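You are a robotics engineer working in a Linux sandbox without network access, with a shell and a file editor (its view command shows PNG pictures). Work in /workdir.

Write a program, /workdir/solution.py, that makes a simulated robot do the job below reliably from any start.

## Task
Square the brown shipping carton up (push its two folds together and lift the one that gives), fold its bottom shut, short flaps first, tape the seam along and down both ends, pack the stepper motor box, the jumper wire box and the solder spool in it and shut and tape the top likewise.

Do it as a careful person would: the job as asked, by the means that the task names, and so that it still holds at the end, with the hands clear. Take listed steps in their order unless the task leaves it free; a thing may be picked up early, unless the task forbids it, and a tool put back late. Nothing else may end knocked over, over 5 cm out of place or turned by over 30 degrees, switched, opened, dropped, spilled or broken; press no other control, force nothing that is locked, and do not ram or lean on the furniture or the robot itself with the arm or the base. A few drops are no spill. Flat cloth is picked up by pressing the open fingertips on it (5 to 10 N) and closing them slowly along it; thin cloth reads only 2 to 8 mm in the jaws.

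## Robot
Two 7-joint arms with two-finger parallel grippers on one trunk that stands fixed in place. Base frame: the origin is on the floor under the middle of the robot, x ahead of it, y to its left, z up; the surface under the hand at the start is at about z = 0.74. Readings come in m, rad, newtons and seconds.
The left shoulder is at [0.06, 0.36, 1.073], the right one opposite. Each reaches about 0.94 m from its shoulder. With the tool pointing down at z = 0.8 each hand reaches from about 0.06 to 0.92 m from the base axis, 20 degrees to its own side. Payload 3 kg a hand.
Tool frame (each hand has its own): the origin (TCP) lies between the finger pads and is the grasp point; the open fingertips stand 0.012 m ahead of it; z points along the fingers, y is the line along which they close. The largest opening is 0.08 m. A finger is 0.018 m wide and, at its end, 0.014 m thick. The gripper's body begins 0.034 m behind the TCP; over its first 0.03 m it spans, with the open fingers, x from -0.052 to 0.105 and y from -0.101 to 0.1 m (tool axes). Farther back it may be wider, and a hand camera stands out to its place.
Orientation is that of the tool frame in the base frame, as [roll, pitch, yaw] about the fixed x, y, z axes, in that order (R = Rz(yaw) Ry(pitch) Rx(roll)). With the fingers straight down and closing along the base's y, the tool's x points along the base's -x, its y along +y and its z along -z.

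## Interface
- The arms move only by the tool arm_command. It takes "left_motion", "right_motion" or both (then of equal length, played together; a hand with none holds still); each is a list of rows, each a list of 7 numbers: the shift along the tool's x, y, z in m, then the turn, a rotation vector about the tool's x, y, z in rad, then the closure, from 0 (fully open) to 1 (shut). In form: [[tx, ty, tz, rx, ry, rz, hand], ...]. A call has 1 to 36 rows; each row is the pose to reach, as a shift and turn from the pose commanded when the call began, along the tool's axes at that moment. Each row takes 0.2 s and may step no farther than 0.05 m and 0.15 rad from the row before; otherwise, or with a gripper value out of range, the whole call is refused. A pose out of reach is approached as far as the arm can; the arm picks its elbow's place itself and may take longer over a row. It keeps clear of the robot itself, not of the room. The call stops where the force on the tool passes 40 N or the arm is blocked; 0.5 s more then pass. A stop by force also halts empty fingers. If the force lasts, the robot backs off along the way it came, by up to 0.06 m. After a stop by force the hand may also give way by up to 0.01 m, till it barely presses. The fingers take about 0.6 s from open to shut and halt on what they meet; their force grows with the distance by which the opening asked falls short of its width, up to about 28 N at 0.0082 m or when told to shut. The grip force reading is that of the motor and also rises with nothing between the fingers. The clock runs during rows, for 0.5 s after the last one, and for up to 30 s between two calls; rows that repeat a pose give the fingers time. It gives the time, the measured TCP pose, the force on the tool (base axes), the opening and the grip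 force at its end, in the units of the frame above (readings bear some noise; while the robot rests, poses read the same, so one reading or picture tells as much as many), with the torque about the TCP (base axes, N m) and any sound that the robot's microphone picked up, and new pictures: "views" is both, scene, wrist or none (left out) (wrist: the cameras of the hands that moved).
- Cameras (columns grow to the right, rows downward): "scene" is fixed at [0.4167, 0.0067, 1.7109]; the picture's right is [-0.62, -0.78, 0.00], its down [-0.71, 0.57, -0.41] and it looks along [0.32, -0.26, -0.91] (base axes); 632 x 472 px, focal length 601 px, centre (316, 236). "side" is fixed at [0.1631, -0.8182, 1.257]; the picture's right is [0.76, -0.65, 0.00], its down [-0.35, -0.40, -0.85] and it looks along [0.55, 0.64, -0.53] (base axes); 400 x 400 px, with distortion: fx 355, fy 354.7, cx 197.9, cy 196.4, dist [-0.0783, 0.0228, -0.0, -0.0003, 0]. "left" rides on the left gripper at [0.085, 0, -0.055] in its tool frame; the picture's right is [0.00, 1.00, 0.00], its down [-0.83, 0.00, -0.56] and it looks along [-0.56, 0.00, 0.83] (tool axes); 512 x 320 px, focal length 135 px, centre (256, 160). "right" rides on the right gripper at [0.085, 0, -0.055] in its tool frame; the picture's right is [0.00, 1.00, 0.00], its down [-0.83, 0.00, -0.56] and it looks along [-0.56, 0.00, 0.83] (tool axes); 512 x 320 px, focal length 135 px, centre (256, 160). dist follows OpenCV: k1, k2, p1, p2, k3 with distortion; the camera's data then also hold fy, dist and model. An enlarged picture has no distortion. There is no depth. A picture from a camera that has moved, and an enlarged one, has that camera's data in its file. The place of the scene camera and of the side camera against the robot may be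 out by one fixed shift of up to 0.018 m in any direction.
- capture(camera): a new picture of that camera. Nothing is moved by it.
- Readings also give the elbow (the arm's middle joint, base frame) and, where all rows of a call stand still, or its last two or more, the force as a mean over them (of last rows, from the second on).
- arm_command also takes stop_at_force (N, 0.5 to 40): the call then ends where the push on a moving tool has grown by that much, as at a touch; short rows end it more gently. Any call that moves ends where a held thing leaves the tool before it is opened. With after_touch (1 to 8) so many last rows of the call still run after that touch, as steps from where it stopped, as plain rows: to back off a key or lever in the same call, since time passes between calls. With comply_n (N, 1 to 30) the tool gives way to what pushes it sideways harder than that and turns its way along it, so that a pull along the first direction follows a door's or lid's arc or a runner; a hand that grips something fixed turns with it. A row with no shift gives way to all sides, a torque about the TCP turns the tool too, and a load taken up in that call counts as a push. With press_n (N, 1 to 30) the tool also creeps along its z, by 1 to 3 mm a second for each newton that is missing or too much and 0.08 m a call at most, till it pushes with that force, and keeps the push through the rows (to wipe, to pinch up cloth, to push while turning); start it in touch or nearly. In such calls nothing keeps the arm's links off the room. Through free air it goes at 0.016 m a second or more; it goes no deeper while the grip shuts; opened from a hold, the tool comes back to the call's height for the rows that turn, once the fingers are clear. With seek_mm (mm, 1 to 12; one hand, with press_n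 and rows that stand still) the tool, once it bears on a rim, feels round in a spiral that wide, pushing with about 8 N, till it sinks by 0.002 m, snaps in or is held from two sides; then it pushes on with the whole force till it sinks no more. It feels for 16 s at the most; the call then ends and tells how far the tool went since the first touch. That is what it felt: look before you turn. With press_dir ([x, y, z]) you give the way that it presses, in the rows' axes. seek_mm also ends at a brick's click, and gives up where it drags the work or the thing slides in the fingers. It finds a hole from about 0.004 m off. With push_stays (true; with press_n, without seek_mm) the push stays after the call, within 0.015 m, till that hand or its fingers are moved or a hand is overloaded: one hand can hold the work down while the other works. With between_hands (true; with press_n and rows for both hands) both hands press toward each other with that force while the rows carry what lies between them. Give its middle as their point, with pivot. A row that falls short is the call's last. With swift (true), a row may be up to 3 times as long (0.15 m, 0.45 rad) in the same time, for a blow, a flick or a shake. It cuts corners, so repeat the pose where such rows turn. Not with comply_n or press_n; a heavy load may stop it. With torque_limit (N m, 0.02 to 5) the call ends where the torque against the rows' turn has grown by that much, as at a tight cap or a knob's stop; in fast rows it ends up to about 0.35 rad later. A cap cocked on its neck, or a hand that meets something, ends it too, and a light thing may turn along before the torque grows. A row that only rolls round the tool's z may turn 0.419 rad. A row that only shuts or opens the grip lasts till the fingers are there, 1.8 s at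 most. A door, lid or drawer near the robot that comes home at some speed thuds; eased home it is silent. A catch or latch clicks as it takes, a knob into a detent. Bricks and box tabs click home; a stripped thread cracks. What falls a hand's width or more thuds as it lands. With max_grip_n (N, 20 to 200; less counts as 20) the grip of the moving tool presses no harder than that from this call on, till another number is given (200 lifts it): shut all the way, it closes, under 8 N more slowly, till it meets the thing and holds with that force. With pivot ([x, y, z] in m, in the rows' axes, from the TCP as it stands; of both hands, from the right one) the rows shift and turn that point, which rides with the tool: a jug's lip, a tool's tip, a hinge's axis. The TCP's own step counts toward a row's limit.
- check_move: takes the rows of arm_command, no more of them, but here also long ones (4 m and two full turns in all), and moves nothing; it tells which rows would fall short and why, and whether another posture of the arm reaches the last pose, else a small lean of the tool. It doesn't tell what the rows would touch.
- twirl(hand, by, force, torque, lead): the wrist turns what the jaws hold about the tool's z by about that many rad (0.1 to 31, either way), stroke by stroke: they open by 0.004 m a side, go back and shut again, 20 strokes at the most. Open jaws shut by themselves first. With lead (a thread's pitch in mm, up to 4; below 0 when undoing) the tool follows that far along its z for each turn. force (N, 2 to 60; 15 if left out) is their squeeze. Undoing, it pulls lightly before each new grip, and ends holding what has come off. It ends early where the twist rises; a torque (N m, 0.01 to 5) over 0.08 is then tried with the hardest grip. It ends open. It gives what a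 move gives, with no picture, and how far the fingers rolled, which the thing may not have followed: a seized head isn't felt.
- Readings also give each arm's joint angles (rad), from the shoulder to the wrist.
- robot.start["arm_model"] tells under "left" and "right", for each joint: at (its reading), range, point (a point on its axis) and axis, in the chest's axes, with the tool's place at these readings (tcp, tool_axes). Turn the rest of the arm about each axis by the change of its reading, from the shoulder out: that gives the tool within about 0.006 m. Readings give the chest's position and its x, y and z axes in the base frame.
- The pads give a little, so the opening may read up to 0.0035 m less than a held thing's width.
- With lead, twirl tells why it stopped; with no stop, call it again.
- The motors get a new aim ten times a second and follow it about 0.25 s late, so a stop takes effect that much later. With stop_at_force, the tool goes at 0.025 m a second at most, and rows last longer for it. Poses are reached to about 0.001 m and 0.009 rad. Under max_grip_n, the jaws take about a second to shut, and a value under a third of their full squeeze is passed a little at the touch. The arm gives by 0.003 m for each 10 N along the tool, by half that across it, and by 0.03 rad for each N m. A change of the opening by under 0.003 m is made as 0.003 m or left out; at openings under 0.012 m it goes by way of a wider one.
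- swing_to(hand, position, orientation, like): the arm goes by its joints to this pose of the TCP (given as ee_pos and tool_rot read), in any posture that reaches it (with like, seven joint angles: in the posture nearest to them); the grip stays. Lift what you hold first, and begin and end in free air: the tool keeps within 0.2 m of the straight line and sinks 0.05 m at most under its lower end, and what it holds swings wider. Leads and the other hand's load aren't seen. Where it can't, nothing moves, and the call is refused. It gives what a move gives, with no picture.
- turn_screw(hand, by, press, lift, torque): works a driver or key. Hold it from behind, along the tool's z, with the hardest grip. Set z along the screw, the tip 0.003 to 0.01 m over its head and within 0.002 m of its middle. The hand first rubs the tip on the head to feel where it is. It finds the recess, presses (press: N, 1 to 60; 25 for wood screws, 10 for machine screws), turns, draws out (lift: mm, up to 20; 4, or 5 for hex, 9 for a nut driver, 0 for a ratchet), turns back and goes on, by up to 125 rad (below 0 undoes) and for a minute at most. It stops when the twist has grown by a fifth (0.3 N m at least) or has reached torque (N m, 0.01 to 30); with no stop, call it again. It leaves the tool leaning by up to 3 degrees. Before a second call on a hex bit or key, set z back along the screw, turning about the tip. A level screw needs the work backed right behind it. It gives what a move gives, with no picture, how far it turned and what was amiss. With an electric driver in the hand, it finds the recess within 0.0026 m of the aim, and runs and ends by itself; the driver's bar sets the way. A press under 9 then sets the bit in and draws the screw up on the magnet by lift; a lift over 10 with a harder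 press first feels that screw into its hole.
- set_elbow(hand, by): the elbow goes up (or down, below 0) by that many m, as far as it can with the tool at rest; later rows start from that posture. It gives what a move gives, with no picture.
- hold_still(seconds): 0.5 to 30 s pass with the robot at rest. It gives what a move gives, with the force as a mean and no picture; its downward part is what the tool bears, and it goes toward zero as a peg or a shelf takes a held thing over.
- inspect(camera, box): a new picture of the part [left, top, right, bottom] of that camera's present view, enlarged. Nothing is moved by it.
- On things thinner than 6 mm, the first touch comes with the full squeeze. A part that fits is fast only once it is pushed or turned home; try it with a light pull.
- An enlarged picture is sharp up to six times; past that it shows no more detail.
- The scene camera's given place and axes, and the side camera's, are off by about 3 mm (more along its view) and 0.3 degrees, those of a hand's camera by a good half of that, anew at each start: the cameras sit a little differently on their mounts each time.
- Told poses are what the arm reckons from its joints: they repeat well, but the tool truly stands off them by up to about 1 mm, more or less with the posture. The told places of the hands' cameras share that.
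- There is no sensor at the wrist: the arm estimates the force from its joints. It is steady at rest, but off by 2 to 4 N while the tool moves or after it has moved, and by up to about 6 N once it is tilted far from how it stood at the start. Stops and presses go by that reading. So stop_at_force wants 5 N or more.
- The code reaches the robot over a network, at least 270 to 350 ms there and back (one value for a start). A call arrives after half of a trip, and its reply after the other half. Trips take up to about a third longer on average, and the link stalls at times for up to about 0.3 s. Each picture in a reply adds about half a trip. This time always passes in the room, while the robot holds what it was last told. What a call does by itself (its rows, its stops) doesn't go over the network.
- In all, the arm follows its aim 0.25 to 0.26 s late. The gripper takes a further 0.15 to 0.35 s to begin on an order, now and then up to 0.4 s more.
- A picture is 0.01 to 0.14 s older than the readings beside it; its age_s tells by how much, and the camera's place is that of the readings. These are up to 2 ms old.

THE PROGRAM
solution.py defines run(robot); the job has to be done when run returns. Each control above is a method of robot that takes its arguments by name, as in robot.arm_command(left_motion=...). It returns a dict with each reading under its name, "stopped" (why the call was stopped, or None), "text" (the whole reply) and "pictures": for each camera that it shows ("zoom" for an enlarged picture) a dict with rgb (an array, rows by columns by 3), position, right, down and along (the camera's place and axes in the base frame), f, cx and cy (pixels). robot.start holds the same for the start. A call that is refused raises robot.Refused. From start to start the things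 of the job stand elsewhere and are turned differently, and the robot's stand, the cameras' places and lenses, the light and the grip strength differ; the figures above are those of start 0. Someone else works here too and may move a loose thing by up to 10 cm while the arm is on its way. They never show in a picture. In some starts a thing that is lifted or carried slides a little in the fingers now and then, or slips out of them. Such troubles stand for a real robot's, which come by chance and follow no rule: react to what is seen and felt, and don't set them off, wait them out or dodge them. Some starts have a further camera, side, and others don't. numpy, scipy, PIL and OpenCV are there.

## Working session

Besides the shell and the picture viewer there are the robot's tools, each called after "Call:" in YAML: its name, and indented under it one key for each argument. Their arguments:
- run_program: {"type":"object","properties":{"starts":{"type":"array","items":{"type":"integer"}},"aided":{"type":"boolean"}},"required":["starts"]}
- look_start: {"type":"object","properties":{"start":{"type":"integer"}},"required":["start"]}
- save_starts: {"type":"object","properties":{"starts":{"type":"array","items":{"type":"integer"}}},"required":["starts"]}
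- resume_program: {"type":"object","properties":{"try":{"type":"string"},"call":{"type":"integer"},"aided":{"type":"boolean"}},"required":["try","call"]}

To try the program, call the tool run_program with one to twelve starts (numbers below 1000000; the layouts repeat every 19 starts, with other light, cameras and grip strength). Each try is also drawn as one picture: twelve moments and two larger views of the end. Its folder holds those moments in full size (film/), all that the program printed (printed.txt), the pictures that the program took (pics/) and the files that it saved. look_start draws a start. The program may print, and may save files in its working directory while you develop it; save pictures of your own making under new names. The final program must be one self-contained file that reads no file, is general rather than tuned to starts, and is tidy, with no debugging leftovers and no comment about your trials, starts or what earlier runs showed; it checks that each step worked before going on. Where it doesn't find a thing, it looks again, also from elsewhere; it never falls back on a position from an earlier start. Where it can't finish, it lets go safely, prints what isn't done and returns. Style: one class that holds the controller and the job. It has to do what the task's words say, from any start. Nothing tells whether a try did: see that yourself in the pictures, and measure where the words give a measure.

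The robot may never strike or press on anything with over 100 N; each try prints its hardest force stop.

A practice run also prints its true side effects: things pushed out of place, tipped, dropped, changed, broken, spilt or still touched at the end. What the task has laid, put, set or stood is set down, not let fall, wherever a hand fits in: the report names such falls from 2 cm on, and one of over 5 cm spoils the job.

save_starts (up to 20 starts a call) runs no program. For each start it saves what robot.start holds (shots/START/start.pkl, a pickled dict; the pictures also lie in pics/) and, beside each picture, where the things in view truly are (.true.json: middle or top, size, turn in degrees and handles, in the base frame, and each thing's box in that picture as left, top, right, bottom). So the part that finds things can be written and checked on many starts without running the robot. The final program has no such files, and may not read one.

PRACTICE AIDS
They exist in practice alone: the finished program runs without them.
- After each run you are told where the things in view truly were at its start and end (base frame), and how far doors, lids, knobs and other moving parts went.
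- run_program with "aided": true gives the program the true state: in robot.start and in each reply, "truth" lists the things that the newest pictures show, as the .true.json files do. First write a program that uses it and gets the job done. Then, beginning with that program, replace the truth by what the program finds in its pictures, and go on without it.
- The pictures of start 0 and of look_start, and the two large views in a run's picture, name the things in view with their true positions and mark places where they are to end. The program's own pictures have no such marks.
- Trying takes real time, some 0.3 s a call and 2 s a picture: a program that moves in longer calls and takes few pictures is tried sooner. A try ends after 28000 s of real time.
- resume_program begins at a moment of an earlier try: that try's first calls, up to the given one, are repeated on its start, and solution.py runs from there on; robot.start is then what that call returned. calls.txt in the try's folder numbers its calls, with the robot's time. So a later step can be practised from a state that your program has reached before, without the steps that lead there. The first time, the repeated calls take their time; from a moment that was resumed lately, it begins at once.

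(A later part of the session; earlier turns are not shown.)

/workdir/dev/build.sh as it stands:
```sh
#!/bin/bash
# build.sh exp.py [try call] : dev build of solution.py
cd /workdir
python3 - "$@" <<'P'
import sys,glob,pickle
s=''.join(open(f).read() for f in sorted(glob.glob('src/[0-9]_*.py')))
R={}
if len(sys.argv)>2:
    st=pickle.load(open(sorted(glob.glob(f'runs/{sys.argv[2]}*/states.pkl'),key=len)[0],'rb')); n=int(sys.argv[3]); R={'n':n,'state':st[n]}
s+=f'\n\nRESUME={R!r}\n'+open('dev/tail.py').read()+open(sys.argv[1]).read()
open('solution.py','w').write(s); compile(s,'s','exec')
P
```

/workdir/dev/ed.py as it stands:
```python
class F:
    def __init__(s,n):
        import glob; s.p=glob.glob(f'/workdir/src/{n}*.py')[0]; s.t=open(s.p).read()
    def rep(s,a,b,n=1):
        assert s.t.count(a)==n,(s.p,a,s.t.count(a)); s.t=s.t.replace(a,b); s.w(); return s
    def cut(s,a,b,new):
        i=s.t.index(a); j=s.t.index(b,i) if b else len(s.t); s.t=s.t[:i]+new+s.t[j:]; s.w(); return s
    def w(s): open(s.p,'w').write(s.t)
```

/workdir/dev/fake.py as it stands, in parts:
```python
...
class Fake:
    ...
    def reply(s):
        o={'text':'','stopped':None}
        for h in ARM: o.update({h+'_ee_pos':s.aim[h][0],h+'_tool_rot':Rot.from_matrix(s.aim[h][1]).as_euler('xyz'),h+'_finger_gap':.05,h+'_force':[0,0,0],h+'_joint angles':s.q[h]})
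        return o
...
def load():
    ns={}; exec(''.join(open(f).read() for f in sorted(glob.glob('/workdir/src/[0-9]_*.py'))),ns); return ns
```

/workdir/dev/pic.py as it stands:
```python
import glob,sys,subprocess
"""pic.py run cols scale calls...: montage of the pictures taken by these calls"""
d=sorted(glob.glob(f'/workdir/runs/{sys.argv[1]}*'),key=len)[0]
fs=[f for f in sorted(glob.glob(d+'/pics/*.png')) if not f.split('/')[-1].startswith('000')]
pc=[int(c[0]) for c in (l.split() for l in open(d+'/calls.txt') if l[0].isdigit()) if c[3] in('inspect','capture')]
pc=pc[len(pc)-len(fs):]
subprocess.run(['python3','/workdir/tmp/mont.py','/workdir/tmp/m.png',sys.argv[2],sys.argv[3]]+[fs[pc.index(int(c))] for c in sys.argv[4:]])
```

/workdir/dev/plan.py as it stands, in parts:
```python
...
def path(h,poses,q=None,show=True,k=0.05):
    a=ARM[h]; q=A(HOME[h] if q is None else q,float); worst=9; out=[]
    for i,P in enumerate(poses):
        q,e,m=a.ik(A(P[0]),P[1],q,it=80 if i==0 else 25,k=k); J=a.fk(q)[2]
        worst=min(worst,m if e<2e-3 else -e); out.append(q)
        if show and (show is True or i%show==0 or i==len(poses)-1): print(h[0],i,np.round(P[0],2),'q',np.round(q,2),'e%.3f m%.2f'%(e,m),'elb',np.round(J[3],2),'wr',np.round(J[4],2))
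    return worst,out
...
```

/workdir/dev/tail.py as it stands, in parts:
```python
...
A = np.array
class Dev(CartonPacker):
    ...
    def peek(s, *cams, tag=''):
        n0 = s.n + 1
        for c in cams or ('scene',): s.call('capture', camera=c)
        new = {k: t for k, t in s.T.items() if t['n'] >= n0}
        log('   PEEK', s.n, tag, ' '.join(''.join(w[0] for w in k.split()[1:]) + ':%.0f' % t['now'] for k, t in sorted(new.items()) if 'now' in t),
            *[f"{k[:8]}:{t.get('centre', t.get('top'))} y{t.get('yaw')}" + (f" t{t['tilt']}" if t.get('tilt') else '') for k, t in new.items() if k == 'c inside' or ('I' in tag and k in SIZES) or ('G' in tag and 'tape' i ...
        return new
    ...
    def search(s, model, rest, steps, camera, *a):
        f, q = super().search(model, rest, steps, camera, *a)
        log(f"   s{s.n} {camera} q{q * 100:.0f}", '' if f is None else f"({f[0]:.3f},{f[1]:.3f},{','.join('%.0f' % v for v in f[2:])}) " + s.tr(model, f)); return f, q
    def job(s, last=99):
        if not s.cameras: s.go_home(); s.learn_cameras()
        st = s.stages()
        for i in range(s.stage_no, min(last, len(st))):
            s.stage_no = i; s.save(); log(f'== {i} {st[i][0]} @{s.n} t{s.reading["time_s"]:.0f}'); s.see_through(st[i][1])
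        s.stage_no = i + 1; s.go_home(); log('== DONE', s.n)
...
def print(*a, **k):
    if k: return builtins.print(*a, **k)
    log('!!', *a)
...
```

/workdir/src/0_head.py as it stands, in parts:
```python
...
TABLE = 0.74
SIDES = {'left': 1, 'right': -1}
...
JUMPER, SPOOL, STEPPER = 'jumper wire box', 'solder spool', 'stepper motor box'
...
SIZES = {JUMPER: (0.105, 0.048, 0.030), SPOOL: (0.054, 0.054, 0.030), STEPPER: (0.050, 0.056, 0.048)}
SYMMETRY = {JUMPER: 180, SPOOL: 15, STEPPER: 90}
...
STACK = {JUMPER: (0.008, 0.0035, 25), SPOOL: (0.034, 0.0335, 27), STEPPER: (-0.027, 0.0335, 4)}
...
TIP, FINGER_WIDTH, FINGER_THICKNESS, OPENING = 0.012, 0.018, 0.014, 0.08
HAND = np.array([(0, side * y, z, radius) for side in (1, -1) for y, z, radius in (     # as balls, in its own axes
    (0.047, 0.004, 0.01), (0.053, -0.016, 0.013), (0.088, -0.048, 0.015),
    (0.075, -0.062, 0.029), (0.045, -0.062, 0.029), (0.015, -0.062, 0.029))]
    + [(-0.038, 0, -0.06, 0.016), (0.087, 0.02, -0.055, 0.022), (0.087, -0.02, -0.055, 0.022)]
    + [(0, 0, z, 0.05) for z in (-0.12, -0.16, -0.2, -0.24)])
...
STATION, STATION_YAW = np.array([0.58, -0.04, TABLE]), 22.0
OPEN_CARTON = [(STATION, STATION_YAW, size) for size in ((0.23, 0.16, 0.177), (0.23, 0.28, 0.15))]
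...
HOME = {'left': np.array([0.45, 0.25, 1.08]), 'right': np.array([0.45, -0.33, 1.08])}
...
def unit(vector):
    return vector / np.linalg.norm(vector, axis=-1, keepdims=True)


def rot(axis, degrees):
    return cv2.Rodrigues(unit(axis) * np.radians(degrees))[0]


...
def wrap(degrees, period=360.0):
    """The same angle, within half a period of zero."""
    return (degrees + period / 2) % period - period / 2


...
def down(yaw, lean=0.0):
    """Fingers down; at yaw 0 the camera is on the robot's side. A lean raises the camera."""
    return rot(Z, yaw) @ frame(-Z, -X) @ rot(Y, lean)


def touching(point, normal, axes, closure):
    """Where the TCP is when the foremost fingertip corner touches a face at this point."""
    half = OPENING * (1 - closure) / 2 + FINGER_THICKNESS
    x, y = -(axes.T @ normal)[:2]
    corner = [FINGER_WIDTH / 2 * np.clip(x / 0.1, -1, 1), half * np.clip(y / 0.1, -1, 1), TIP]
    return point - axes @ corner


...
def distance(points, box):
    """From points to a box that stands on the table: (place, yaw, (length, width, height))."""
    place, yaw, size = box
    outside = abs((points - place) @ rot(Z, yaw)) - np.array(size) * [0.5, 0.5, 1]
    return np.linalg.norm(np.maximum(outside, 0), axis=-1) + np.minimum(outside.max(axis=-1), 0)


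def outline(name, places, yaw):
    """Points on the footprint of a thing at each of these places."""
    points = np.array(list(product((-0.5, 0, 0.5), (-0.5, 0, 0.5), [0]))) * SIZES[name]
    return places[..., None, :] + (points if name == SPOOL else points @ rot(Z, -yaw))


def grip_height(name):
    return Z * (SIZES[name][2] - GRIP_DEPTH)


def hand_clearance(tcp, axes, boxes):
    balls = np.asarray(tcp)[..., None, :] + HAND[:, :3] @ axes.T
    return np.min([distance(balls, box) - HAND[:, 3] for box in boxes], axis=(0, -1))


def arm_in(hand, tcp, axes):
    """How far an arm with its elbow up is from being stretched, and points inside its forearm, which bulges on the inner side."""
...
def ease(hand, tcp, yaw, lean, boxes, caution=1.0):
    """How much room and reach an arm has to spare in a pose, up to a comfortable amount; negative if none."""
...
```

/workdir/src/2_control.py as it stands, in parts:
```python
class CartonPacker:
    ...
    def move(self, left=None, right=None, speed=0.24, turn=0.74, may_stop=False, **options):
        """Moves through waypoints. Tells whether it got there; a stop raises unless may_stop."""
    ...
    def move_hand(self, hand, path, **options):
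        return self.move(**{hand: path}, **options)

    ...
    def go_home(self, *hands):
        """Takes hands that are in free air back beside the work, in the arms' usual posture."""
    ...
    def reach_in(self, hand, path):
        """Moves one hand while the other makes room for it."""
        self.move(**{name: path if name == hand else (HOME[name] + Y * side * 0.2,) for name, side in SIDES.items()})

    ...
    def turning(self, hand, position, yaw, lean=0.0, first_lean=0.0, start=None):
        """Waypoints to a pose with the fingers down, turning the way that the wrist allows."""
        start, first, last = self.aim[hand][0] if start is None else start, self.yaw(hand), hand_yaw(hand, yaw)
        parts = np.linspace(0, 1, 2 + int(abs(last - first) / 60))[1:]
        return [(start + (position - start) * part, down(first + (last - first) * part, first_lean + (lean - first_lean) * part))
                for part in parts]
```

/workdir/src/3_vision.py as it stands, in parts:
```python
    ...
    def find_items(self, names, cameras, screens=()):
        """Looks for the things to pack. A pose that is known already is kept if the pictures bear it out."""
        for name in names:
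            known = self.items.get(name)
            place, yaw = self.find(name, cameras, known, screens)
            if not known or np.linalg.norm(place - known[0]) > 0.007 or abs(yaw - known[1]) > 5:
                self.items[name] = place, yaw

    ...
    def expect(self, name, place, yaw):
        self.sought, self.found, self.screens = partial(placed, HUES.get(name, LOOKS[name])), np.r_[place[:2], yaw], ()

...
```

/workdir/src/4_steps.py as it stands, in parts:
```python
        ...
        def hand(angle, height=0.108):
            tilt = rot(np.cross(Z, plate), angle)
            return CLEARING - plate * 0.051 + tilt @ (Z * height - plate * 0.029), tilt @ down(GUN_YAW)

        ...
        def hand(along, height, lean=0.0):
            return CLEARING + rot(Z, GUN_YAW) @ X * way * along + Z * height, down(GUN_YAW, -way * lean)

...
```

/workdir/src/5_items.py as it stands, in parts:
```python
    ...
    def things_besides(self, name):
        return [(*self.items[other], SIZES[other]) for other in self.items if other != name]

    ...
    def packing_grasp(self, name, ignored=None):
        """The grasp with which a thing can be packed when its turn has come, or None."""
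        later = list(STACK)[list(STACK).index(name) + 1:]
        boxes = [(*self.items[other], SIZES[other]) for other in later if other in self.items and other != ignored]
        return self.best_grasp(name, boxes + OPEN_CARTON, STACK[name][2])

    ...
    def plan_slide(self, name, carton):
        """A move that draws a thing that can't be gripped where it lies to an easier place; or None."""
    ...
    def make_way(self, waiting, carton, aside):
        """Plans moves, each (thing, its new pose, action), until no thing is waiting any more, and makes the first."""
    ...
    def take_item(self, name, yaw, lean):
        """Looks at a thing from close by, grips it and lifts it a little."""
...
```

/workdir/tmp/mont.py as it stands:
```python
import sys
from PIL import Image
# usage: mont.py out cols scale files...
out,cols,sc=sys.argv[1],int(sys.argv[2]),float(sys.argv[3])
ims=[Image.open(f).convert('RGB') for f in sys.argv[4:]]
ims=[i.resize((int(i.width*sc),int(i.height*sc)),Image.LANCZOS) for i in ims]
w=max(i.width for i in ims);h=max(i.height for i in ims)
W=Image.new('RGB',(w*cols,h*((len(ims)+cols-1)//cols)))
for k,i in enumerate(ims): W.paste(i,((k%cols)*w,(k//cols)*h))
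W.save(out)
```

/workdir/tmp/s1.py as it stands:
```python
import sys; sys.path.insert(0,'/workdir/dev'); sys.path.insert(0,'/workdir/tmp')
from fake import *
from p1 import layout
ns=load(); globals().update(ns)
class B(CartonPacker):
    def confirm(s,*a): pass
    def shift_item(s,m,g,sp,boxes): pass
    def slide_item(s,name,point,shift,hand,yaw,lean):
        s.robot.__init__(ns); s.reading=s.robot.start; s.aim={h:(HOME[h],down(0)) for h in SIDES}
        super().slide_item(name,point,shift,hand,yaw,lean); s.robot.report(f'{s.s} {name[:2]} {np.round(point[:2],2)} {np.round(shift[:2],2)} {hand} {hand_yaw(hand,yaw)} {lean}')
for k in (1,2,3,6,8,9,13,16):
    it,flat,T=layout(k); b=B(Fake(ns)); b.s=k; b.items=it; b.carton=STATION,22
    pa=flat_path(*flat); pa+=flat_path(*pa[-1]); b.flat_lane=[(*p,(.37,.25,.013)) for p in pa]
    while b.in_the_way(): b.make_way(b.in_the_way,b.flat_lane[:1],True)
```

```bash
cd /workdir; grep -a -n "" runs/084_start34/log.txt | sed -n '52,100p' | cut -d: -f2- | cut -c1-150; grep -a -A26 "held thing left" runs/084_start33/log.txt | grep -av "go_home" | cut -c1-170 | head -24; grep -a -B12 "cut short" runs/084_start33/log.txt | cut -c1-150 | tail -8; grep -a -B12 -A3 "^#319" runs/084_start56/log.txt | cut -c1-190
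```

```text
   m57 meas lr q96 (0.563,-0.280,106) d0 flat car err(1,-4,0.0)
   m58 alig s q97 (0.564,-0.280,106) d0 flat car err(2,-4,-0.1)
   m59 meas l q96 (0.781,0.199,-180) d2 jumper w err(1,-1,-0.2)
   m60 meas l q85 (0.729,0.127,-255) d3 solder s err(1,-1,0.0)
   m61 meas l q89 (0.636,0.157,191) d0 stepper  err(1,-1,0.0)
#62 t87 reach_in |l e[-1,0,0] F[-1,2,0] |r e[0,1,0] F[0,0,-1]
   m63 take l q93 (0.635,0.158,191) d1 stepper  err(-0,-0,-0.2)
#64 t89 take_item |l e[1,0,0] F[-1,1,-1]
#65 t92 seize |l e[0,0,0] F[-2,1,0] gap49.6
#66 t93 take_item |l e[0,0,0] F[-1,1,-3] gap49.6
#67 t96 shift_item |l e[0,1,-1] F[1,1,-2] gap49.6
#68 t98 set_down |l e[0,0,0] F[1,1,-2] gap49.6 stopped in row 6 (left hand): the force on the tool changed by as much as was asked; the commanded pose
#69 t100 release |l e[0,0,0] F[1,1,1]
#70 t102 set_down |l e[0,0,2] F[-1,0,1]
#71 t104 go_home |l e[1,0,-1] F[1,1,0] |r e[0,0,-1] F[-1,-1,-2]
#72 t107 go_home |l e[0,0,0] F[0,0,1]
#73 t109 go_home |r e[0,0,0] F[-1,-1,0]
   m75 meas lr q96 (0.563,-0.279,106) d0 flat car err(1,-3,-0.1)
   m76 alig s q97 (0.563,-0.281,106) d2 flat car err(1,-5,-0.2)
   m77 meas l q96 (0.781,0.199,-180) d2 jumper w err(1,-1,-0.2)
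   m78 meas l q84 (0.729,0.127,-255) d4 solder s err(1,-1,0.0)
   m79 meas l q14 (0.753,0.040,-225) d3 stepper  err(1,-2,0.2)
#80 t113 locate |l e[0,0,0] F[0,0,1]
   s81 scene q78 (0.758,0.043,136) stepper  err(6,1,0.8)
   s82 left q60 (0.809,0.194,355) stepper  err(57,152,-140.4)
   m83 meas l q18 (0.753,0.040,135) d6 stepper  err(1,-2,0.3)
   m84 meas l q49 (0.811,0.196,356) d2 stepper  err(59,154,-138.8)
#85 t118 locate |l e[0,1,0] F[2,0,1]
   s86 scene q0 
   s87 left q55 (0.818,0.196,8) stepper  err(66,154,-126.8)
#88 t121 go_home |l e[0,-1,0] F[0,1,0]
#89 t124 go_home |l e[0,0,-1] F[0,0,1]
#90 t126 locate |l e[1,0,1] F[0,0,2]
   s91 scene q77 (0.758,0.043,136) stepper  err(6,1,0.8)
   s92 left q58 (0.808,0.193,344) stepper  err(56,151,-151.1)
   m93 meas l q0 (0.758,0.043,136) d0 stepper  err(6,1,0.8)
   m94 meas l q49 (0.808,0.195,340) d2 stepper  err(56,153,-154.7)
 cameras, known, screens)
                 ~~~~~~~~~^^^^^^^^^^^^^^^^^^^^^^^^^^^^^^^
  File "solution.py", line 604, in find
    x, y, yaw = self.locate(name, partial(placed, LOOKS[name]), near, [()], first_steps(name), cameras, screens)
                ~~~~~~~~~~~^^^^^^^^^^^^^^^^^^^^^^^^^^^^^^^^^^^^^^^^^^^^^^^^^^^^^^^^^^^^^^^^^^^^^^^^^^^^^^^^^^^^^
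  File "solution.py", line 600, in locate
    raise LookupError(f'the {what} is not to be seen')
LookupError: the stepper motor box is not to be seen

   PEEK 97 IG bbf:0 btf:0 bw:178 fbf:0 ftf:0 lbf:0 ltf:0 lw:2 stepper :[0.752, 0.042, 0.764] y-135.0 c inside:[0.499, -0.216, 0.818] y-74.0 jumper w:[
!! Starting over, since a move was cut short (stopped in row 10 (left hand): the held thing left the tool; the commanded pose is now the measured one).
#328 t543 lower_into |l e[0,0,0] F[0,-1,0] heard: thud stopped in row 10 (left hand): the held thing left the tool; the commanded pose is now the measured one
#329 t548 put_item_bac |l e[0,0,0] F[0,0,0] gap0.0
#330 t550 back_off |l e[0,0,-1] F[1,-1,0] |r e[0,0,0] F[0,0,0]
   m336 meas slr q90 (0.581,-0.040,21,-2,-1,-54) d0 standing err(1,1,0.2) T btf:-56 bw:92 ftf:-56
#337 t561 find_inside |l e[0,0,0] F[0,-1,0]
   m338 find l q0 (0.565,-0.001,21,0) d7 solder s err(-131,-101,0.2)
   s339 left q0 
   m344 meas slr q90 (0.581,-0.040,22,-1,-0,-53) d0 standing err(1,1,0.8) T btf:-56 bw:92 ftf:-56
   m346 meas sl q0 (0.712,0.322,-255) d115 solder s err(16,222,0.0)
#347 t571 locate |l e[0,0,-1] F[-1,1,1]
   s348 scene q79 (0.698,0.100,40) solder s err(2,0,0.0)
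   s349 left q63 (0.696,0.099,0) solder s err(-0,-1,0.0)
   m351 meas sl q79 (0.697,0.100,40) d1 solder s err(1,0,0.0)
   m353 meas sl q85 (0.744,0.069,-403) d4 stepper  err(1,1,0.7)
!! Starting over, since a thing to pack is out of reach.
#354 t576 back_off |l e[0,0,-1] F[-1,1,1] |r e[0,0,0] F[-2,1,0]
   m357 meas slr q90 (0.581,-0.040,21,-2,-0,-54) d0 standing err(1,1,0.3) T btf:-56 bw:92 ftf:-56
   m359 meas sl q79 (0.697,0.100,40) d0 solder s err(1,0,0.0)
   m361 meas sl q85 (0.744,0.069,-404) d4 stepper  err(1,1,0.4)
!! Starting over, since a thing to pack is out of reach.
#362 t582 back_off |l e[0,0,-1] F[-1,1,1] |r e[0,0,0] F[-2,1,0]
   m365 meas slr q90 (0.581,-0.039,21,-2,-1,-54) d0 standing err(1,1,0.3) T btf:-56 bw:92 ftf:-56
   m320 meas sl q82 (0.679,0.211,-255) d1 solder s err(0,1,0.0)
   m322 meas sl q86 (0.742,0.071,-405) d3 stepper  err(1,1,0.3)
#323 t534 reach_in |l e[0,0,0] F[0,-1,1] |r e[0,0,0] F[0,1,-1]
   m324 take l q79 (0.680,0.211,-255) d1 solder s err(1,1,0.0)
#325 t537 take_item |l e[0,0,0] F[0,0,1]
#326 t539 seize |l e[0,0,1] F[1,0,1] gap52.3
#327 t540 take_item |l e[0,0,0] F[-2,-1,-2] gap52.3
!! Starting over, since a move was cut short (stopped in row 10 (left hand): the held thing left the tool; the commanded pose is now the measured one)
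== 8 pack the jumper wire box @303 t517
   m306 meas slr q93 (0.580,-0.043,21,-2,-2,-56) d0 standing err(1,-1,-0.0) T btf:-56 bw:92 ftf:-56
   m308 meas sl q87 (0.781,0.203,-179) d3 jumper w err(2,3,0.5)
   m310 meas sl q68 (0.680,0.212,-210) d2 solder s err(-0,2,0.0)
   m312 meas sl q83 (0.738,0.069,-404) d2 stepper  err(-1,0,0.5)
#313 t531 reach_in |l e[0,0,1] F[-1,0,0] |r e[0,0,0] F[-1,0,-1]
   m314 take l q72 (0.780,0.201,-180) d1 jumper w err(1,1,0.1)
#315 t533 take_item |l e[0,0,0] F[0,-1,-1]
#316 t536 seize |l e[0,0,0] F[0,-1,-1] gap47.2
#317 t537 take_item |l e[0,-1,0] F[-1,-2,-2] gap47.2
!! Starting over, since a move was cut short (stopped in row 3 (left hand): the held thing left the tool; the commanded pose is now the measured one).
#318 t539 lower_into |l e[0,0,0] F[-2,0,-2] stopped in row 3 (left hand): the held thing left the tool; the commanded pose is now the measured one
#319 t543 put_item_bac |l e[0,0,0] F[-1,-2,-1] stopped in row 15 (left hand): the force on the tool passed its limit at 40 N (the readings are from after the stop); the commanded pose is 
#320 t546 back_off |l e[-1,0,-1] F[1,-1,-2] |r e[0,0,0] F[0,1,-1]
#321 t548 go_home |l e[0,1,-1] F[0,-2,-2] |r e[0,0,0] F[0,-1,-2]
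#322 t553 go_home |l e[-1,0,0] F[-1,0,-1]
```

```bash
cd /workdir; python3 - <<'E'
import cv2,numpy as np
fs=['084_start34/m079','084_start34/m083','084_start34/m093']
cv2.imwrite('/workdir/tmp/m.png',np.hstack([cv2.imread(f'/workdir/runs/{f}.jpg') for f in fs]))
E
```

```text
(no output)
```

View /workdir/tmp/m.png

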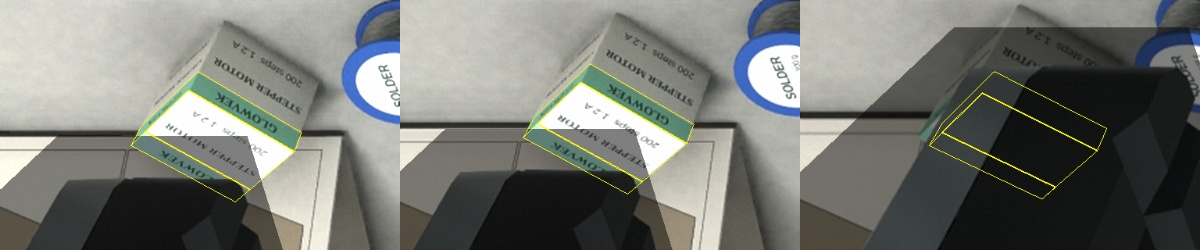

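```bash
cd /workdir; python3 - <<'E'
import sys; sys.path.insert(0,'dev')
from ed import F
F('2').rep("""            short = [hand for hand in paths if 'out of reach'""","""            self.loaded -= {hand for hand in paths if 'left the tool' in (reply['stopped'] or '')}
            short = [hand for hand in paths if 'out of reach'""")
F('3').rep("""        hands = [name for name in cameras if name in SIDES]
""","""        hands, results = [name for name in cameras if name in SIDES], []
""").rep("""            results = [self.search(""","""            results += [self.search(""")
F('6').rep("self.find_items(STACK, ['left'])","self.find_items(STACK, ['scene', 'left'])")
E
cat > tmp/s2.py <<'E'
import sys; sys.path.insert(0,'/workdir/dev')
from fake import *
ns=load(); globals().update(ns); A=np.array
items={SPOOL:(A([.697,.1,TABLE]),40),STEPPER:(A([.744,.069,TABLE]),-404)}
def terms(hand,tcp,yaw,lean,boxes):
    axes=down(yaw,lean); slack,fa=arm_in(hand,tcp,axes); balls=tcp+HAND[:,:3]@axes.T
    c=np.array([distance(balls,b)-HAND[:,3] for b in boxes]); i=np.unravel_index(c.argmin(),c.shape)
    return f'slack{slack-.008:.3f} fore{min(distance(fa,b).min() for b in boxes)-.057:.3f} hand{2*c.min()-.004:.3f}{tuple(map(int,i))}'
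for name in items:
    boxes=[(*items[o],SIZES[o]) for o in items if o!=name]+OPEN_CARTON
    p=items[name][0]+Z*(SIZES[name][2]+TIP)
    R=sorted(((ease(h,p,y,l,boxes,.1),h,y,l) for h in SIDES for y in range(-195,166,15) for l in(-35,-20,0,20,35,45)),reverse=True)[:6]
    for e,h,y,l in R: print(name[:7],f'{e:.3f}',h,y,l,terms(h,p,y,l,boxes))
    p=items[name][0]+grip_height(name)
    R=sorted(((ease('left',p,items[name][1]+y,l,boxes),wrap(items[name][1]+y),l) for y in range(0,360,SYMMETRY[name]) for l in(-35,-20,0,15,25,35)),reverse=True)[:3]
    for e,y,l in R: print('  grasp',f'{e:.3f}',y,l,terms('left',p,y,l,boxes))
E
python3 tmp/s2.py; python3 dev/pic.py 084_start33 2 0.9 348 349 >/dev/null
```

```text
solder  0.000 left -180 -20 slack0.037 fore0.040 hand0.000(0, 13)
solder  -0.009 left -165 -20 slack0.046 fore0.042 hand-0.009(0, 1)
solder  -0.015 left -165 -35 slack-0.003 fore0.065 hand-0.015(0, 1)
solder  -0.018 left -180 -35 slack-0.018 fore0.049 hand-0.008(0, 13)
solder  -0.020 right -165 0 slack0.008 fore0.015 hand-0.020(2, 12)
solder  -0.020 left -165 0 slack0.105 fore0.021 hand-0.020(2, 12)
  grasp -0.012 -170.0 -20 slack0.040 fore0.024 hand-0.012(0, 1)
  grasp -0.018 -170.0 -35 slack-0.011 fore0.039 hand-0.018(0, 1)
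  grasp -0.018 -170.0 0 slack0.102 fore0.005 hand-0.018(2, 12)
stepper 0.002 left -135 0 slack0.052 fore0.033 hand0.028(0, 6)
stepper 0.001 left -120 0 slack0.052 fore0.033 hand0.001(2, 9)
stepper 0.001 left -120 -20 slack0.040 fore0.055 hand0.028(0, 6)
stepper 0.001 left -150 0 slack0.052 fore0.033 hand0.028(0, 6)
stepper 0.000 left -180 0 slack0.052 fore0.033 hand0.038(1, 3)
stepper 0.000 left 165 0 slack0.052 fore0.033 hand0.004(1, 3)
  grasp -0.007 46.0 35 slack-0.005 fore0.072 hand-0.007(0, 0)
  grasp -0.008 -134.0 0 slack0.050 fore0.015 hand-0.008(0, 6)
  grasp -0.010 46.0 25 slack0.013 fore0.054 hand-0.010(1, 13)
```

View /workdir/tmp/m.png

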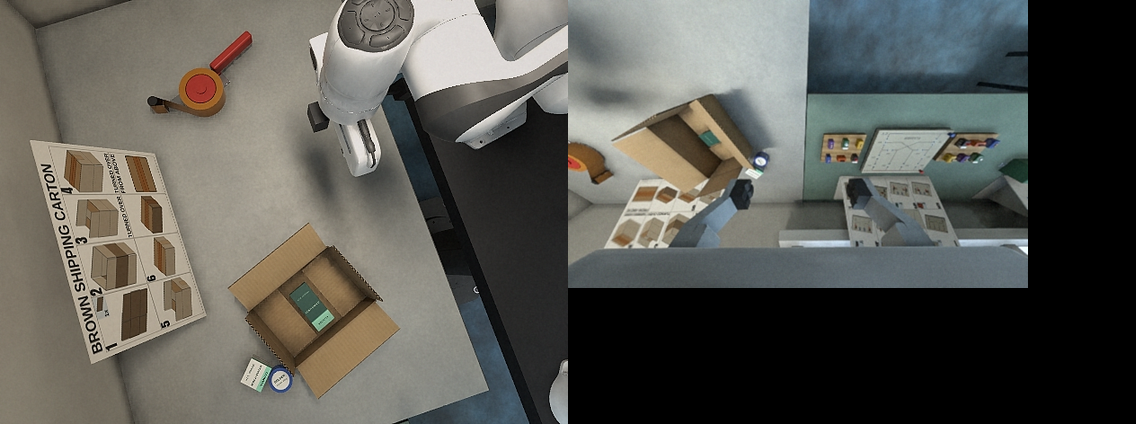

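```bash
cd /workdir; cat > tmp/p6.py <<'E'
"""map of drop places"""
import sys,time,glob,os; sys.path.insert(0,'/workdir/dev'); sys.path.insert(0,'/workdir/tmp')
os.environ['OMP_NUM_THREADS']='1'
import warnings; warnings.simplefilter('ignore')
exec(''.join(open(f).read() for f in sorted(glob.glob('/workdir/src/[0-9]_*.py'))))
A=np.array
class B(CartonPacker):
    def __init__(s): s.o=''; s.n=0; s.aim={h:(HOME[h],down(0)) for h in SIDES}; s.flat_lane=[]
    def slide_item(s,name,point,shift,hand,*a): s.o+=f' >{hand[0]}{name[:2]}{np.round((s.items[name][0]+shift)[:2]*100).astype(int)}{a}'; s.n+=1
    def shift_item(s,m,g,sp,boxes): s.o+=f' {m[:2]}{np.round(sp[0][:2]*100).astype(int)}{sp[1]}/{g[1]}'; s.n+=1
P={JUMPER:(A([.78,.2,TABLE]),-180),SPOOL:(A([.68,.21,TABLE]),0),STEPPER:(A([.74,.07,TABLE]),-45)}
def one(arg):
    k,x,y=arg; order=list(STACK)[k:]; b=B(); b.items={n:P[n] for n in order}; b.carton=STATION,22; rng=np.random.default_rng([k,int(x*1e3),int(y*1e3)+999])
    n=order[0]; b.items[n]=A([x,y,TABLE]),rng.uniform(-180,180); o=outline(n,*b.items[n])
    if min(distance(o,bx).min() for bx in b.things_besides(n)+[(STATION,22,(.228,.158,.1))])<(-.01 if n==SPOOL else 0) or (o[:,0].max()>.85 and y<.15): return ' ',''
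    try:
        for n in order:
            for _ in range(7):
                if b.packing_grasp(n): break
                b.make_way(lambda: [] if b.packing_grasp(n) else [n],OPEN_CARTON,False)
            else: return 'L',b.o
            del b.items[n]
    except RuntimeError: return '#',b.o
    return str(min(b.n,9)),b.o
if __name__=='__main__':
    import multiprocessing as mp,pickle
    xs=np.arange(.5,.87,.03); ys=np.arange(-.09,.31,.03); pool=mp.Pool(2); R={}
    for k in range(3): R[k]=dict(zip(product(xs,ys),pool.map(one,[(k,x,y) for x,y in product(xs,ys)],1)))
    for x in xs[::-1]: print(f'{x:.2f}',' | '.join(' '.join(R[k][x,y][0] for y in ys[::-1]) for k in range(3)))
    print('y from .30 down to -.09; fails',[sum(v[0] in '#L' for v in R[k].values()) for k in R]); pickle.dump(R,open('/workdir/tmp/p6.pkl','wb'))
E
nproc; time python3 tmp/p6.py
```

```text
2
0.86 0 2 1 2 2 2                 | 0 0 0 1 1 1                 | 0 0 1 1 1 1                
0.83 0 0 0 1 2 2                 | 0 0 0 1 1 1                 | 0 0 0 0 1 1                
0.80 0 0 1 1 2 1   3 3 3 #       | 0 0 0 0 0 1 1 1 # # # # # # | 0 0 0 0 0 0 0 1 1 1 1 # 1 #
0.77 0 0 0 0 0 1         L # # # | 0 0 0 0 0 1 1       L # # # | 0 0 0 0 0 0 0 0 1 1 1 2 1 #
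0.74 0 1   2 1 2               # | 0 0 0 0 0 0 1       # # # # | 0 0 0 0 0 0 0 0 0 1 1 #   #
0.71 0         2 2               | 0 0 0 0 0 0 1               | 0 0 0 0 0 1 1 1 1          
0.68 0                           | 0 0 0 0 0 1 1 #             | 0 0 0 0 0 1 1              
0.65 0         # #               | 0 0 0 0 0 1 # #             | 0 0 0 0 1 1 #              
0.62 0     2 2 #                 | 0 0 0 0 1 # # #             | 0 0 0 0 1 # #              
0.59 0 0 0 1 1 # #               | 0 0 0 0 1 # # #             | 0 0 0 0 1 # # #            
0.56 0 0 0 1 1 1 # #             | 0 0 0 0 1 2 # #             | 0 0 0 0 0 1 # #            
0.53 0 0 0 0 1 2 # # #           | 0 0 0 0 0 2 # # #           | 0 0 0 0 0 1 # #            
0.50 0 0 0 0 0 1 1 #             | 0 0 0 0 0 1 2 # #           | 0 0 0 0 0 1 1 # #          
y from .30 down to -.09; fails [17, 30, 17]
real	0m27.289s
user	0m45.762s
sys	0m0.107s
```

```bash
cd /workdir; cp -r src tmp/src_084; python3 - <<'E'
import sys; sys.path.insert(0,'dev')
from ed import F
F('0').rep("""OPEN_CARTON = [(STATION, STATION_YAW, size) for size in ((0.23, 0.16, 0.177), (0.23, 0.28, 0.15))]
""","""OPEN_CARTON = [(STATION + Z * height, STATION_YAW, size) for height, size in (      # body, spread flaps, the room under them
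    (0, (0.23, 0.16, 0.177)), (0.132, (0.23, 0.28, 0.018)), (0, (0.23, 0.28, 0.15)))]
""")
F('5').cut("    def plan_slide(","    def make_way(",'''    def plan_slide(self, name, carton):
        """A move that draws a thing that can't be gripped where it lies to an easier place; or None."""
        (place, yaw), boxes = self.items[name], self.things_besides(name) + carton[:2]
        shifts = np.array([rot(Z, way) @ X * length for way in range(0, 360, 15) for length in (0.03, 0.06, 0.09, 0.12)])
        shifts = shifts[(place + shifts)[:, 1] < max(place[1], 0.21) + 0.001]
        tracks = place + shifts[:, None] * np.linspace(0.2, 1, 5)[:, None]
        room = np.min([distance(outline(name, tracks, yaw), box) for box in boxes], axis=(0, 2, 3))
        gain = np.max([ease('left', place + shifts + grip_height(name), yaw + turn, lean, boxes + carton)
                       for turn, lean in product(range(0, 360, SYMMETRY[name]), (0, 25))], axis=0)
        for shift in shifts[np.argsort(np.linalg.norm(shifts, axis=1) / 50 - gain - np.minimum(room, 0.005) * 20)[:8]]:
            point = place + unit(shift) * 0.012 + Z * SIZES[name][2]
            merit, *pose = max(
                (ease(hand, point + Z * TIP + np.outer([0, 1], shift), turn, lean, boxes, 0.1, shut=True).min()
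                 - abs(lean) / 1e4 - 0.01 * (hand == 'right'), hand, turn, lean) for hand, side in SIDES.items()
                for turn, lean in product(range(-195 * side, 61 * side, 15 * side), (-30, -15, 0, 20, 35, 45)))
            if merit > -0.018:
                return name, (place + shift, yaw), partial(self.slide_item, name, point, shift, *pose)
        return None

''')
F('0').rep("""def hand_clearance(tcp, axes, boxes):
    balls = np.asarray(tcp)[..., None, :] + HAND[:, :3] @ axes.T
    return np.min([distance(balls, box) - HAND[:, 3] for box in boxes], axis=(0, -1))
""","""def hand_clearance(tcp, axes, boxes, shut=False):
    hand = HAND[HAND[:, 2] < -0.03] if shut else HAND
    balls = np.asarray(tcp)[..., None, :] + hand[:, :3] @ axes.T
    return np.min([distance(balls, box) - hand[:, 3] for box in boxes], axis=(0, -1))
""").rep("def ease(hand, tcp, yaw, lean, boxes, caution=1.0):","def ease(hand, tcp, yaw, lean, boxes, caution=1.0, shut=False):").rep("2 * hand_clearance(tcp, axes, boxes) - 0.004, (free_to","2 * hand_clearance(tcp, axes, boxes, shut) - 0.004, (free_to")
E
time python3 tmp/p6.py
```

```text
0.86 0 2 1 2 2 2                 | 0 0 0 1 1 1                 | 0 0 1 1 1 1                
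0.83 0 0 0 1 2 2                 | 0 0 0 1 1 1                 | 0 0 0 0 1 1                
0.80 0 0 1 1 1 1   3 3 3 4       | 0 0 0 0 0 1 1 1 1 2 2 2 4 4 | 0 0 0 0 0 0 0 1 1 1 1 2 1 2
0.77 0 0 0 0 0 1         L # # L | 0 0 0 0 0 1 1       L L L 5 | 0 0 0 0 0 0 0 0 1 1 1 2 1 2
0.74 0 1   2 1 2               # | 0 0 0 0 0 0 1       L 3 # # | 0 0 0 0 0 0 0 0 0 1 1 1   #
0.71 0         2 2               | 0 0 0 0 0 0 1               | 0 0 0 0 0 1 1 1 1          
0.68 0                           | 0 0 0 0 0 1 1 1             | 0 0 0 0 0 1 1              
0.65 0         1 3               | 0 0 0 0 0 1 1 #             | 0 0 0 0 1 1 1              
0.62 0     2 2 2                 | 0 0 0 0 1 1 # #             | 0 0 0 0 1 1 #              
0.59 0 0 0 1 1 2 1               | 0 0 0 0 1 1 1 #             | 0 0 0 0 1 1 1 #            
0.56 0 0 0 1 1 1 1 #             | 0 0 0 0 1 2 2 #             | 0 0 0 0 0 1 1 #            
0.53 0 0 0 0 1 2 2 # #           | 0 0 0 0 0 2 1 # #           | 0 0 0 0 0 1 1 #            
0.50 0 0 0 0 0 1 2 1             | 0 0 0 0 0 1 2 2 #           | 0 0 0 0 0 1 1 1 #          
y from .30 down to -.09; fails [8, 14, 6]
real	1m20.217s
user	2m38.699s
sys	0m0.103s
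```

```bash
cd /workdir; python3 - <<'E'
import sys; sys.path.insert(0,'dev')
from ed import F
F('0').rep("""OPEN_CARTON = [(STATION + Z * height, STATION_YAW, size) for height, size in (      # body, spread flaps, the room under them
    (0, (0.23, 0.16, 0.177)), (0.132, (0.23, 0.28, 0.018)), (0, (0.23, 0.28, 0.15)))]
""","""OPEN_CARTON = [(STATION + Z * height, STATION_YAW, size) for height, size in (
    (0, (0.23, 0.16, 0.177)),                                   # its body
    (0.132, (0.23, 0.245, 0.018)),                              # its spread flaps, as far as they don't give way
    (0, (0.23, 0.28, 0.15)))]                                   # all that lies under them
""")
f=F('5')
f.rep("""                (ease(hand, point + Z * TIP + np.outer([0, 1], shift), turn, lean, boxes, 0.1, shut=True).min()
""","""                (ease(hand, point + Z * TIP + [0 * Z, shift, down(turn, lean) @ Z * -0.09], turn, lean, boxes, 0.1, True).min()
""")
f.cut("        press = touching(point, Z, down(yaw, lean), 0.85)","    def take_item(",'''        press, back = touching(point, Z, down(yaw, lean), 0.85) - Z * 0.003, down(yaw, lean) @ Z * -0.09
        self.reach_in(hand, self.turning(hand, press + back + Z * 0.12, yaw, lean) + [(press + back, None, 0.85)])
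        self.expect(name, *self.items[name])
        self.confirm([hand])
        self.move_hand(hand, [(press + back / 6, None, None, 0.07), (press, None, None, 0.015),
                              (press + shift, None, None, 0.05), (press + shift + back / 3,), (press + shift + Z * 0.2,)])

''')
E
time python3 tmp/p6.py; python3 tmp/s1.py
```

```text
0.86 0 2 1 2 2 2                 | 0 0 0 1 1 1                 | 0 0 1 1 1 1                
0.83 0 0 0 1 2 2                 | 0 0 0 1 1 1                 | 0 0 0 0 1 1                
0.80 0 0 1 1 1 1   3 3 3 4       | 0 0 0 0 0 1 1 1 1 2 2 L 4 L | 0 0 0 0 0 0 0 1 1 1 1 2 1 2
0.77 0 0 0 0 0 1         L # # L | 0 0 0 0 0 1 1       L L L 4 | 0 0 0 0 0 0 0 0 1 1 1 2 1 2
0.74 0 1   2 1 2               L | 0 0 0 0 0 0 1       L L # # | 0 0 0 0 0 0 0 0 0 1 1 1   #
0.71 0         2 2               | 0 0 0 0 0 0 1               | 0 0 0 0 0 1 1 1 1          
0.68 0                           | 0 0 0 0 0 1 1 1             | 0 0 0 0 0 1 1              
0.65 0         1 3               | 0 0 0 0 0 1 1 #             | 0 0 0 0 1 1 1              
0.62 0     2 2 2                 | 0 0 0 0 1 1 1 #             | 0 0 0 0 1 1 1              
0.59 0 0 0 1 1 2 1               | 0 0 0 0 1 1 1 #             | 0 0 0 0 1 1 1 #            
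0.56 0 0 0 1 1 1 1 1             | 0 0 0 0 1 2 2 2             | 0 0 0 0 0 1 1 1            
0.53 0 0 0 0 1 2 2 1 #           | 0 0 0 0 0 2 1 1 #           | 0 0 0 0 0 1 1 1            
0.50 0 0 0 0 0 1 2 1             | 0 0 0 0 0 1 2 2 #           | 0 0 0 0 0 1 1 1 #          
y from .30 down to -.09; fails [6, 14, 3]
1 st [ 0.74 -0.09] [-0.04  0.04] left 0.0 -15 t  9 gap0.302 leaf0.067 | l m0.55 j2 low0.867 | r m0.50 j4 low1.152
2 st [ 0.84 -0.  ] [-0.08  0.04] left 0.0 -30 t  9 gap0.339 leaf0.004 | l m0.47 j2 low0.856 | r m0.50 j4 low1.152
3 ju [0.8  0.13] [-0.04  0.08] left -15.0 -15 t  9 gap0.353 leaf0.006 | l m0.62 j4 low0.849 | r m0.49 j4 low1.152
6 st [0.54 0.09] [0.03 0.  ] left 0.0 0 t  7 gap0.350 leaf0.204 | l m0.59 j4 low0.869 | r m0.50 j4 low1.152
6 st [0.57 0.09] [0.03 0.  ] left 0.0 0 t  0 gap0.350 leaf0.178 | l m0.61 j4 low0.869 | r m0.50 j4 low1.152
8 ju [0.8  0.08] [-0.12  0.  ] left 0.0 -15 t 10 gap0.346 leaf0.004 | l m0.62 j4 low0.849 | r m0.50 j4 low1.152
8 ju [0.69 0.07] [-0.04 -0.04] left 0.0 0 t -2 gap0.346 leaf0.093 | l m0.63 j4 low0.851 | r m0.49 j4 low1.152
9 ju [0.73 0.14] [-0.02  0.02] left -45.0 -15 t  8 gap0.358 leaf0.042 | l m0.60 j4 low0.849 | r m0.49 j4 low1.152
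13 ju [0.86 0.09] [-0.06  0.1 ] left -45.0 -30 t 10 gap0.353 leaf-0.064 | l m0.50 j2 low0.838 | r m0.50 j4 low1.152
16 st [0.92 0.17] [-0.08 -0.08] left -30.0 -30 t 10 gap0.357 leaf-0.092 | l m0.33 j2 low0.856 | r m0.50 j4 low1.152
real	1m58.334s
user	3m45.094s
sys	0m0.147s
```

```bash
cd /workdir; cat > dev/j11.py <<'E'
def main(b): b.job(11)
E
dev/build.sh dev/j11.py 084_start33 354 && echo built
```

```text
built
```

Call:
resume_program:
  try: "084_start33"
  call: 354
  aided: true

```text
start 33: the program ran to its end; ended at 667 s after 55 calls; force stops 0; side effects: none; picture: runs/085_start33/film.png
truly, at the start (base frame, m): stepper motor box middle [0.578, -0.057, 0.764], turned 132.0 degrees; brown shipping carton inside top [0.549, -0.263, 0.818], turned -138.0 degrees; jumper wire box middle [0.704, 0.034, 0.755], turned -46.0 degrees; solder spool middle [0.488, -0.085, 0.755], turned -142.0 degrees; brown shipping carton back wall middle [0.467, -0.396, 0.751], turned to 178.0 degrees (shut 90.0, open 0.0); brown shipping carton back top flap middle [0.526, -0.462, 0.751], turned to 0.0 degrees (shut 90.0, open 0.0); brown shipping carton back bottom flap middle [0.408, -0.329, 0.751], turned to 0.0 degrees (shut 90.0, open 0.0); brown shipping carton left wall middle [0.605, -0.273, 0.748], turned to 2.0 degrees (shut 90.0, open 0.0); brown shipping carton front top flap middle [0.638, -0.363, 0.742], turned to 0.0 degrees (shut 90.0, open 0.0); brown shipping carton left top flap middle [0.662, -0.336, 0.748], turned to 0.0 degrees (shut 90.0, open 0.0); brown shipping carton front bottom flap middle [0.52, -0.23, 0.742], turned to 0.0 degrees (shut 90.0, open 0.0); brown shipping carton right bottom flap middle [0.384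, -0.355, 0.744], turned to -0.0 degrees (shut 90.0, open 0.0); brown shipping carton left bottom flap middle [0.549, -0.209, 0.748], turned to 0.0 degrees (shut 90.0, open 0.0); purple resistor block middle [0.612, 0.368, 0.765], turned -90.0 degrees; red tape gun middle [0.64, -0.638, 0.769], turned 27.0 degrees; blue resistor block middle [0.682, 0.368, 0.765], turned -90.0 degrees
truly, at the end (base frame, m): brown shipping carton middle [0.549, 0.03, 0.792], turned 21.0 degrees; stepper motor box middle [0.591, -0.065, 0.798], turned 111.0 degrees; brown shipping carton inside top [0.577, -0.042, 0.748], turned 21.0 degrees; jumper wire box middle [0.578, -0.033, 0.759], turned 22.0 degrees; solder spool middle [0.569, -0.01, 0.789], turned 104.0 degrees; brown shipping carton front top flap middle [0.538, 0.059, 0.864], turned to -56.4 degrees (shut 90.0, open 0.0); brown shipping carton left top flap middle [0.475, -0.081, 0.877], turned to 0.3 degrees (shut 90.0, open 0.0); brown shipping carton back top flap middle [0.621, -0.141, 0.864], turned to -55.9 degrees (shut 90.0, open 0.0); purple resistor block middle [0.612, 0.368, 0.765], turned -90.0 degrees; brown shipping carton left wall middle [0.475, -0.081, 0.792], turned to 87.5 degrees (shut 90.0, open 0.0); transistor block middle [0.612, 0.42, 0.766], turned -90.0 degrees; brown shipping carton back wall middle [0.61, -0.111, 0.792], turned to 92.5 degrees (shut 90.0, open 0.0); brown shipping carton right top flap middle [0.684, -0.001, 0.877], turned to -0.0 degrees (shut 90.0, open 0.0); blue resistor block middle [0.682, 0.368, 0.765], turned -90.0 degrees; block holder middle [0.647, 0.42, 0.748], turned -90.0 degrees; capacitor block middle [0.682, 0.42, 0.766], turned -90.0 degrees
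truly, parts that move: brown shipping carton back wall turns from 90 (shut) to 0 (open) degrees: 178 at the start, 48.7 to 178 on the way, 92.5 at the end; brown shipping carton back top flap turns from 90 (shut) to 0 (open) degrees: 0 at the start, -109.7 to 1.6 on the way, -55.9 at the end; brown shipping carton back bottom flap turns from 90 (shut) to 0 (open) degrees: 0 at the start, 0 to 90.5 on the way, 90.3 at the end; brown shipping carton left wall turns from 90 (shut) to 0 (open) degrees: 2 at the start, 2 to 131.3 on the way, 87.5 at the end; brown shipping carton front top flap turns from 90 (shut) to 0 (open) degrees: 0 at the start, -110.5 to 1.6 on the way, -56.4 at the end; brown shipping carton left top flap turns from 90 (shut) to 0 (open) degrees: 0 at the start, 0 to 0.3 on the way, 0.3 at the end; brown shipping carton front bottom flap turns from 90 (shut) to 0 (open) degrees: 0 at the start, 0 to 90.4 on the way, 90.3 at the end; brown shipping carton right bottom flap turns from 90 (shut) to 0 (open) degrees: -0 at the start, -0 to 162 on the way, 93.3 at the end
```

```bash
cd /workdir; grep -av "go_home\|meas slr" runs/085_start33/log.txt | cut -c1-110 | head -14; cat > dev/u1.py <<'E'
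def main(b):
    p = b.items[SPOOL][0]; q = STATION + rot(Z, 22) @ A([0.04, 0.2, 0]); r = STATION + rot(Z, 22) @ A([0.04, 0.109, 0])
    b.slide_item(SPOOL, p + Z * 0.03, q - p, 'left', 0, 0); b.items[SPOOL] = q, 0
    axes = down(22 - 90, -30); press = touching(q + unit(q - r) * 0.012 + Z * 0.03, Z, axes, 0.85) - Z * 0.003; back = axes @ Z * -0.09
    b.move(left=b.turning('left', press + back + Z * 0.1, -68, -30) + [(press + back, None, 0.85)])
    b.move(left=[(press + back / 6, None, None, 0.07), (press, None, None, 0.015), (press + r - q, None, None, 0.04), (press + r - q + Z * 0.008, None, None, 0.02), (press + Z * 0.01, None, None, 0.05), (press + Z * 0.2,)])
    b.items[SPOOL] = r, 0; b.go_home(); b.peek('scene', 'left', tag='I')
    b.job(10); b.peek('scene', tag='I')
E
dev/build.sh dev/u1.py 084_start33 322 && echo built
```

```text
== 9 pack the solder spool @354 t576
   m359 meas sl q79 (0.697,0.100,40) d0 solder s err(1,0,0.0)
   m361 meas sl q84 (0.744,0.069,-404) d4 stepper  err(1,1,0.5)
#362 t585 reach_in |l e[0,0,-1] F[0,-1,0] |r e[0,0,0] F[0,2,0]
   m363 conf l q70 (0.698,0.099,40) d2 solder s err(2,-1,0.0)
#364 t592 slide_item |l e[0,0,1] F[0,-1,0]
   m372 meas sl q80 (0.637,0.203,40) d2 solder s err(-0,2,0.0)
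   m374 meas sl q89 (0.744,0.069,-404) d4 stepper  err(1,1,0.4)
#375 t606 reach_in |l e[1,0,0] F[0,0,2] |r e[0,0,0] F[0,0,0]
   m376 take l q78 (0.637,0.203,40) d2 solder s err(-0,2,0.0)
#377 t608 take_item |l e[0,0,-1] F[0,0,1]
#378 t611 seize |l e[0,0,0] F[0,0,1] gap53.0
#379 t612 take_item |l e[0,-1,-1] F[0,0,-2] gap53.0
#380 t616 lower_into |l e[0,0,-1] F[0,0,-1] gap53.0
built
```

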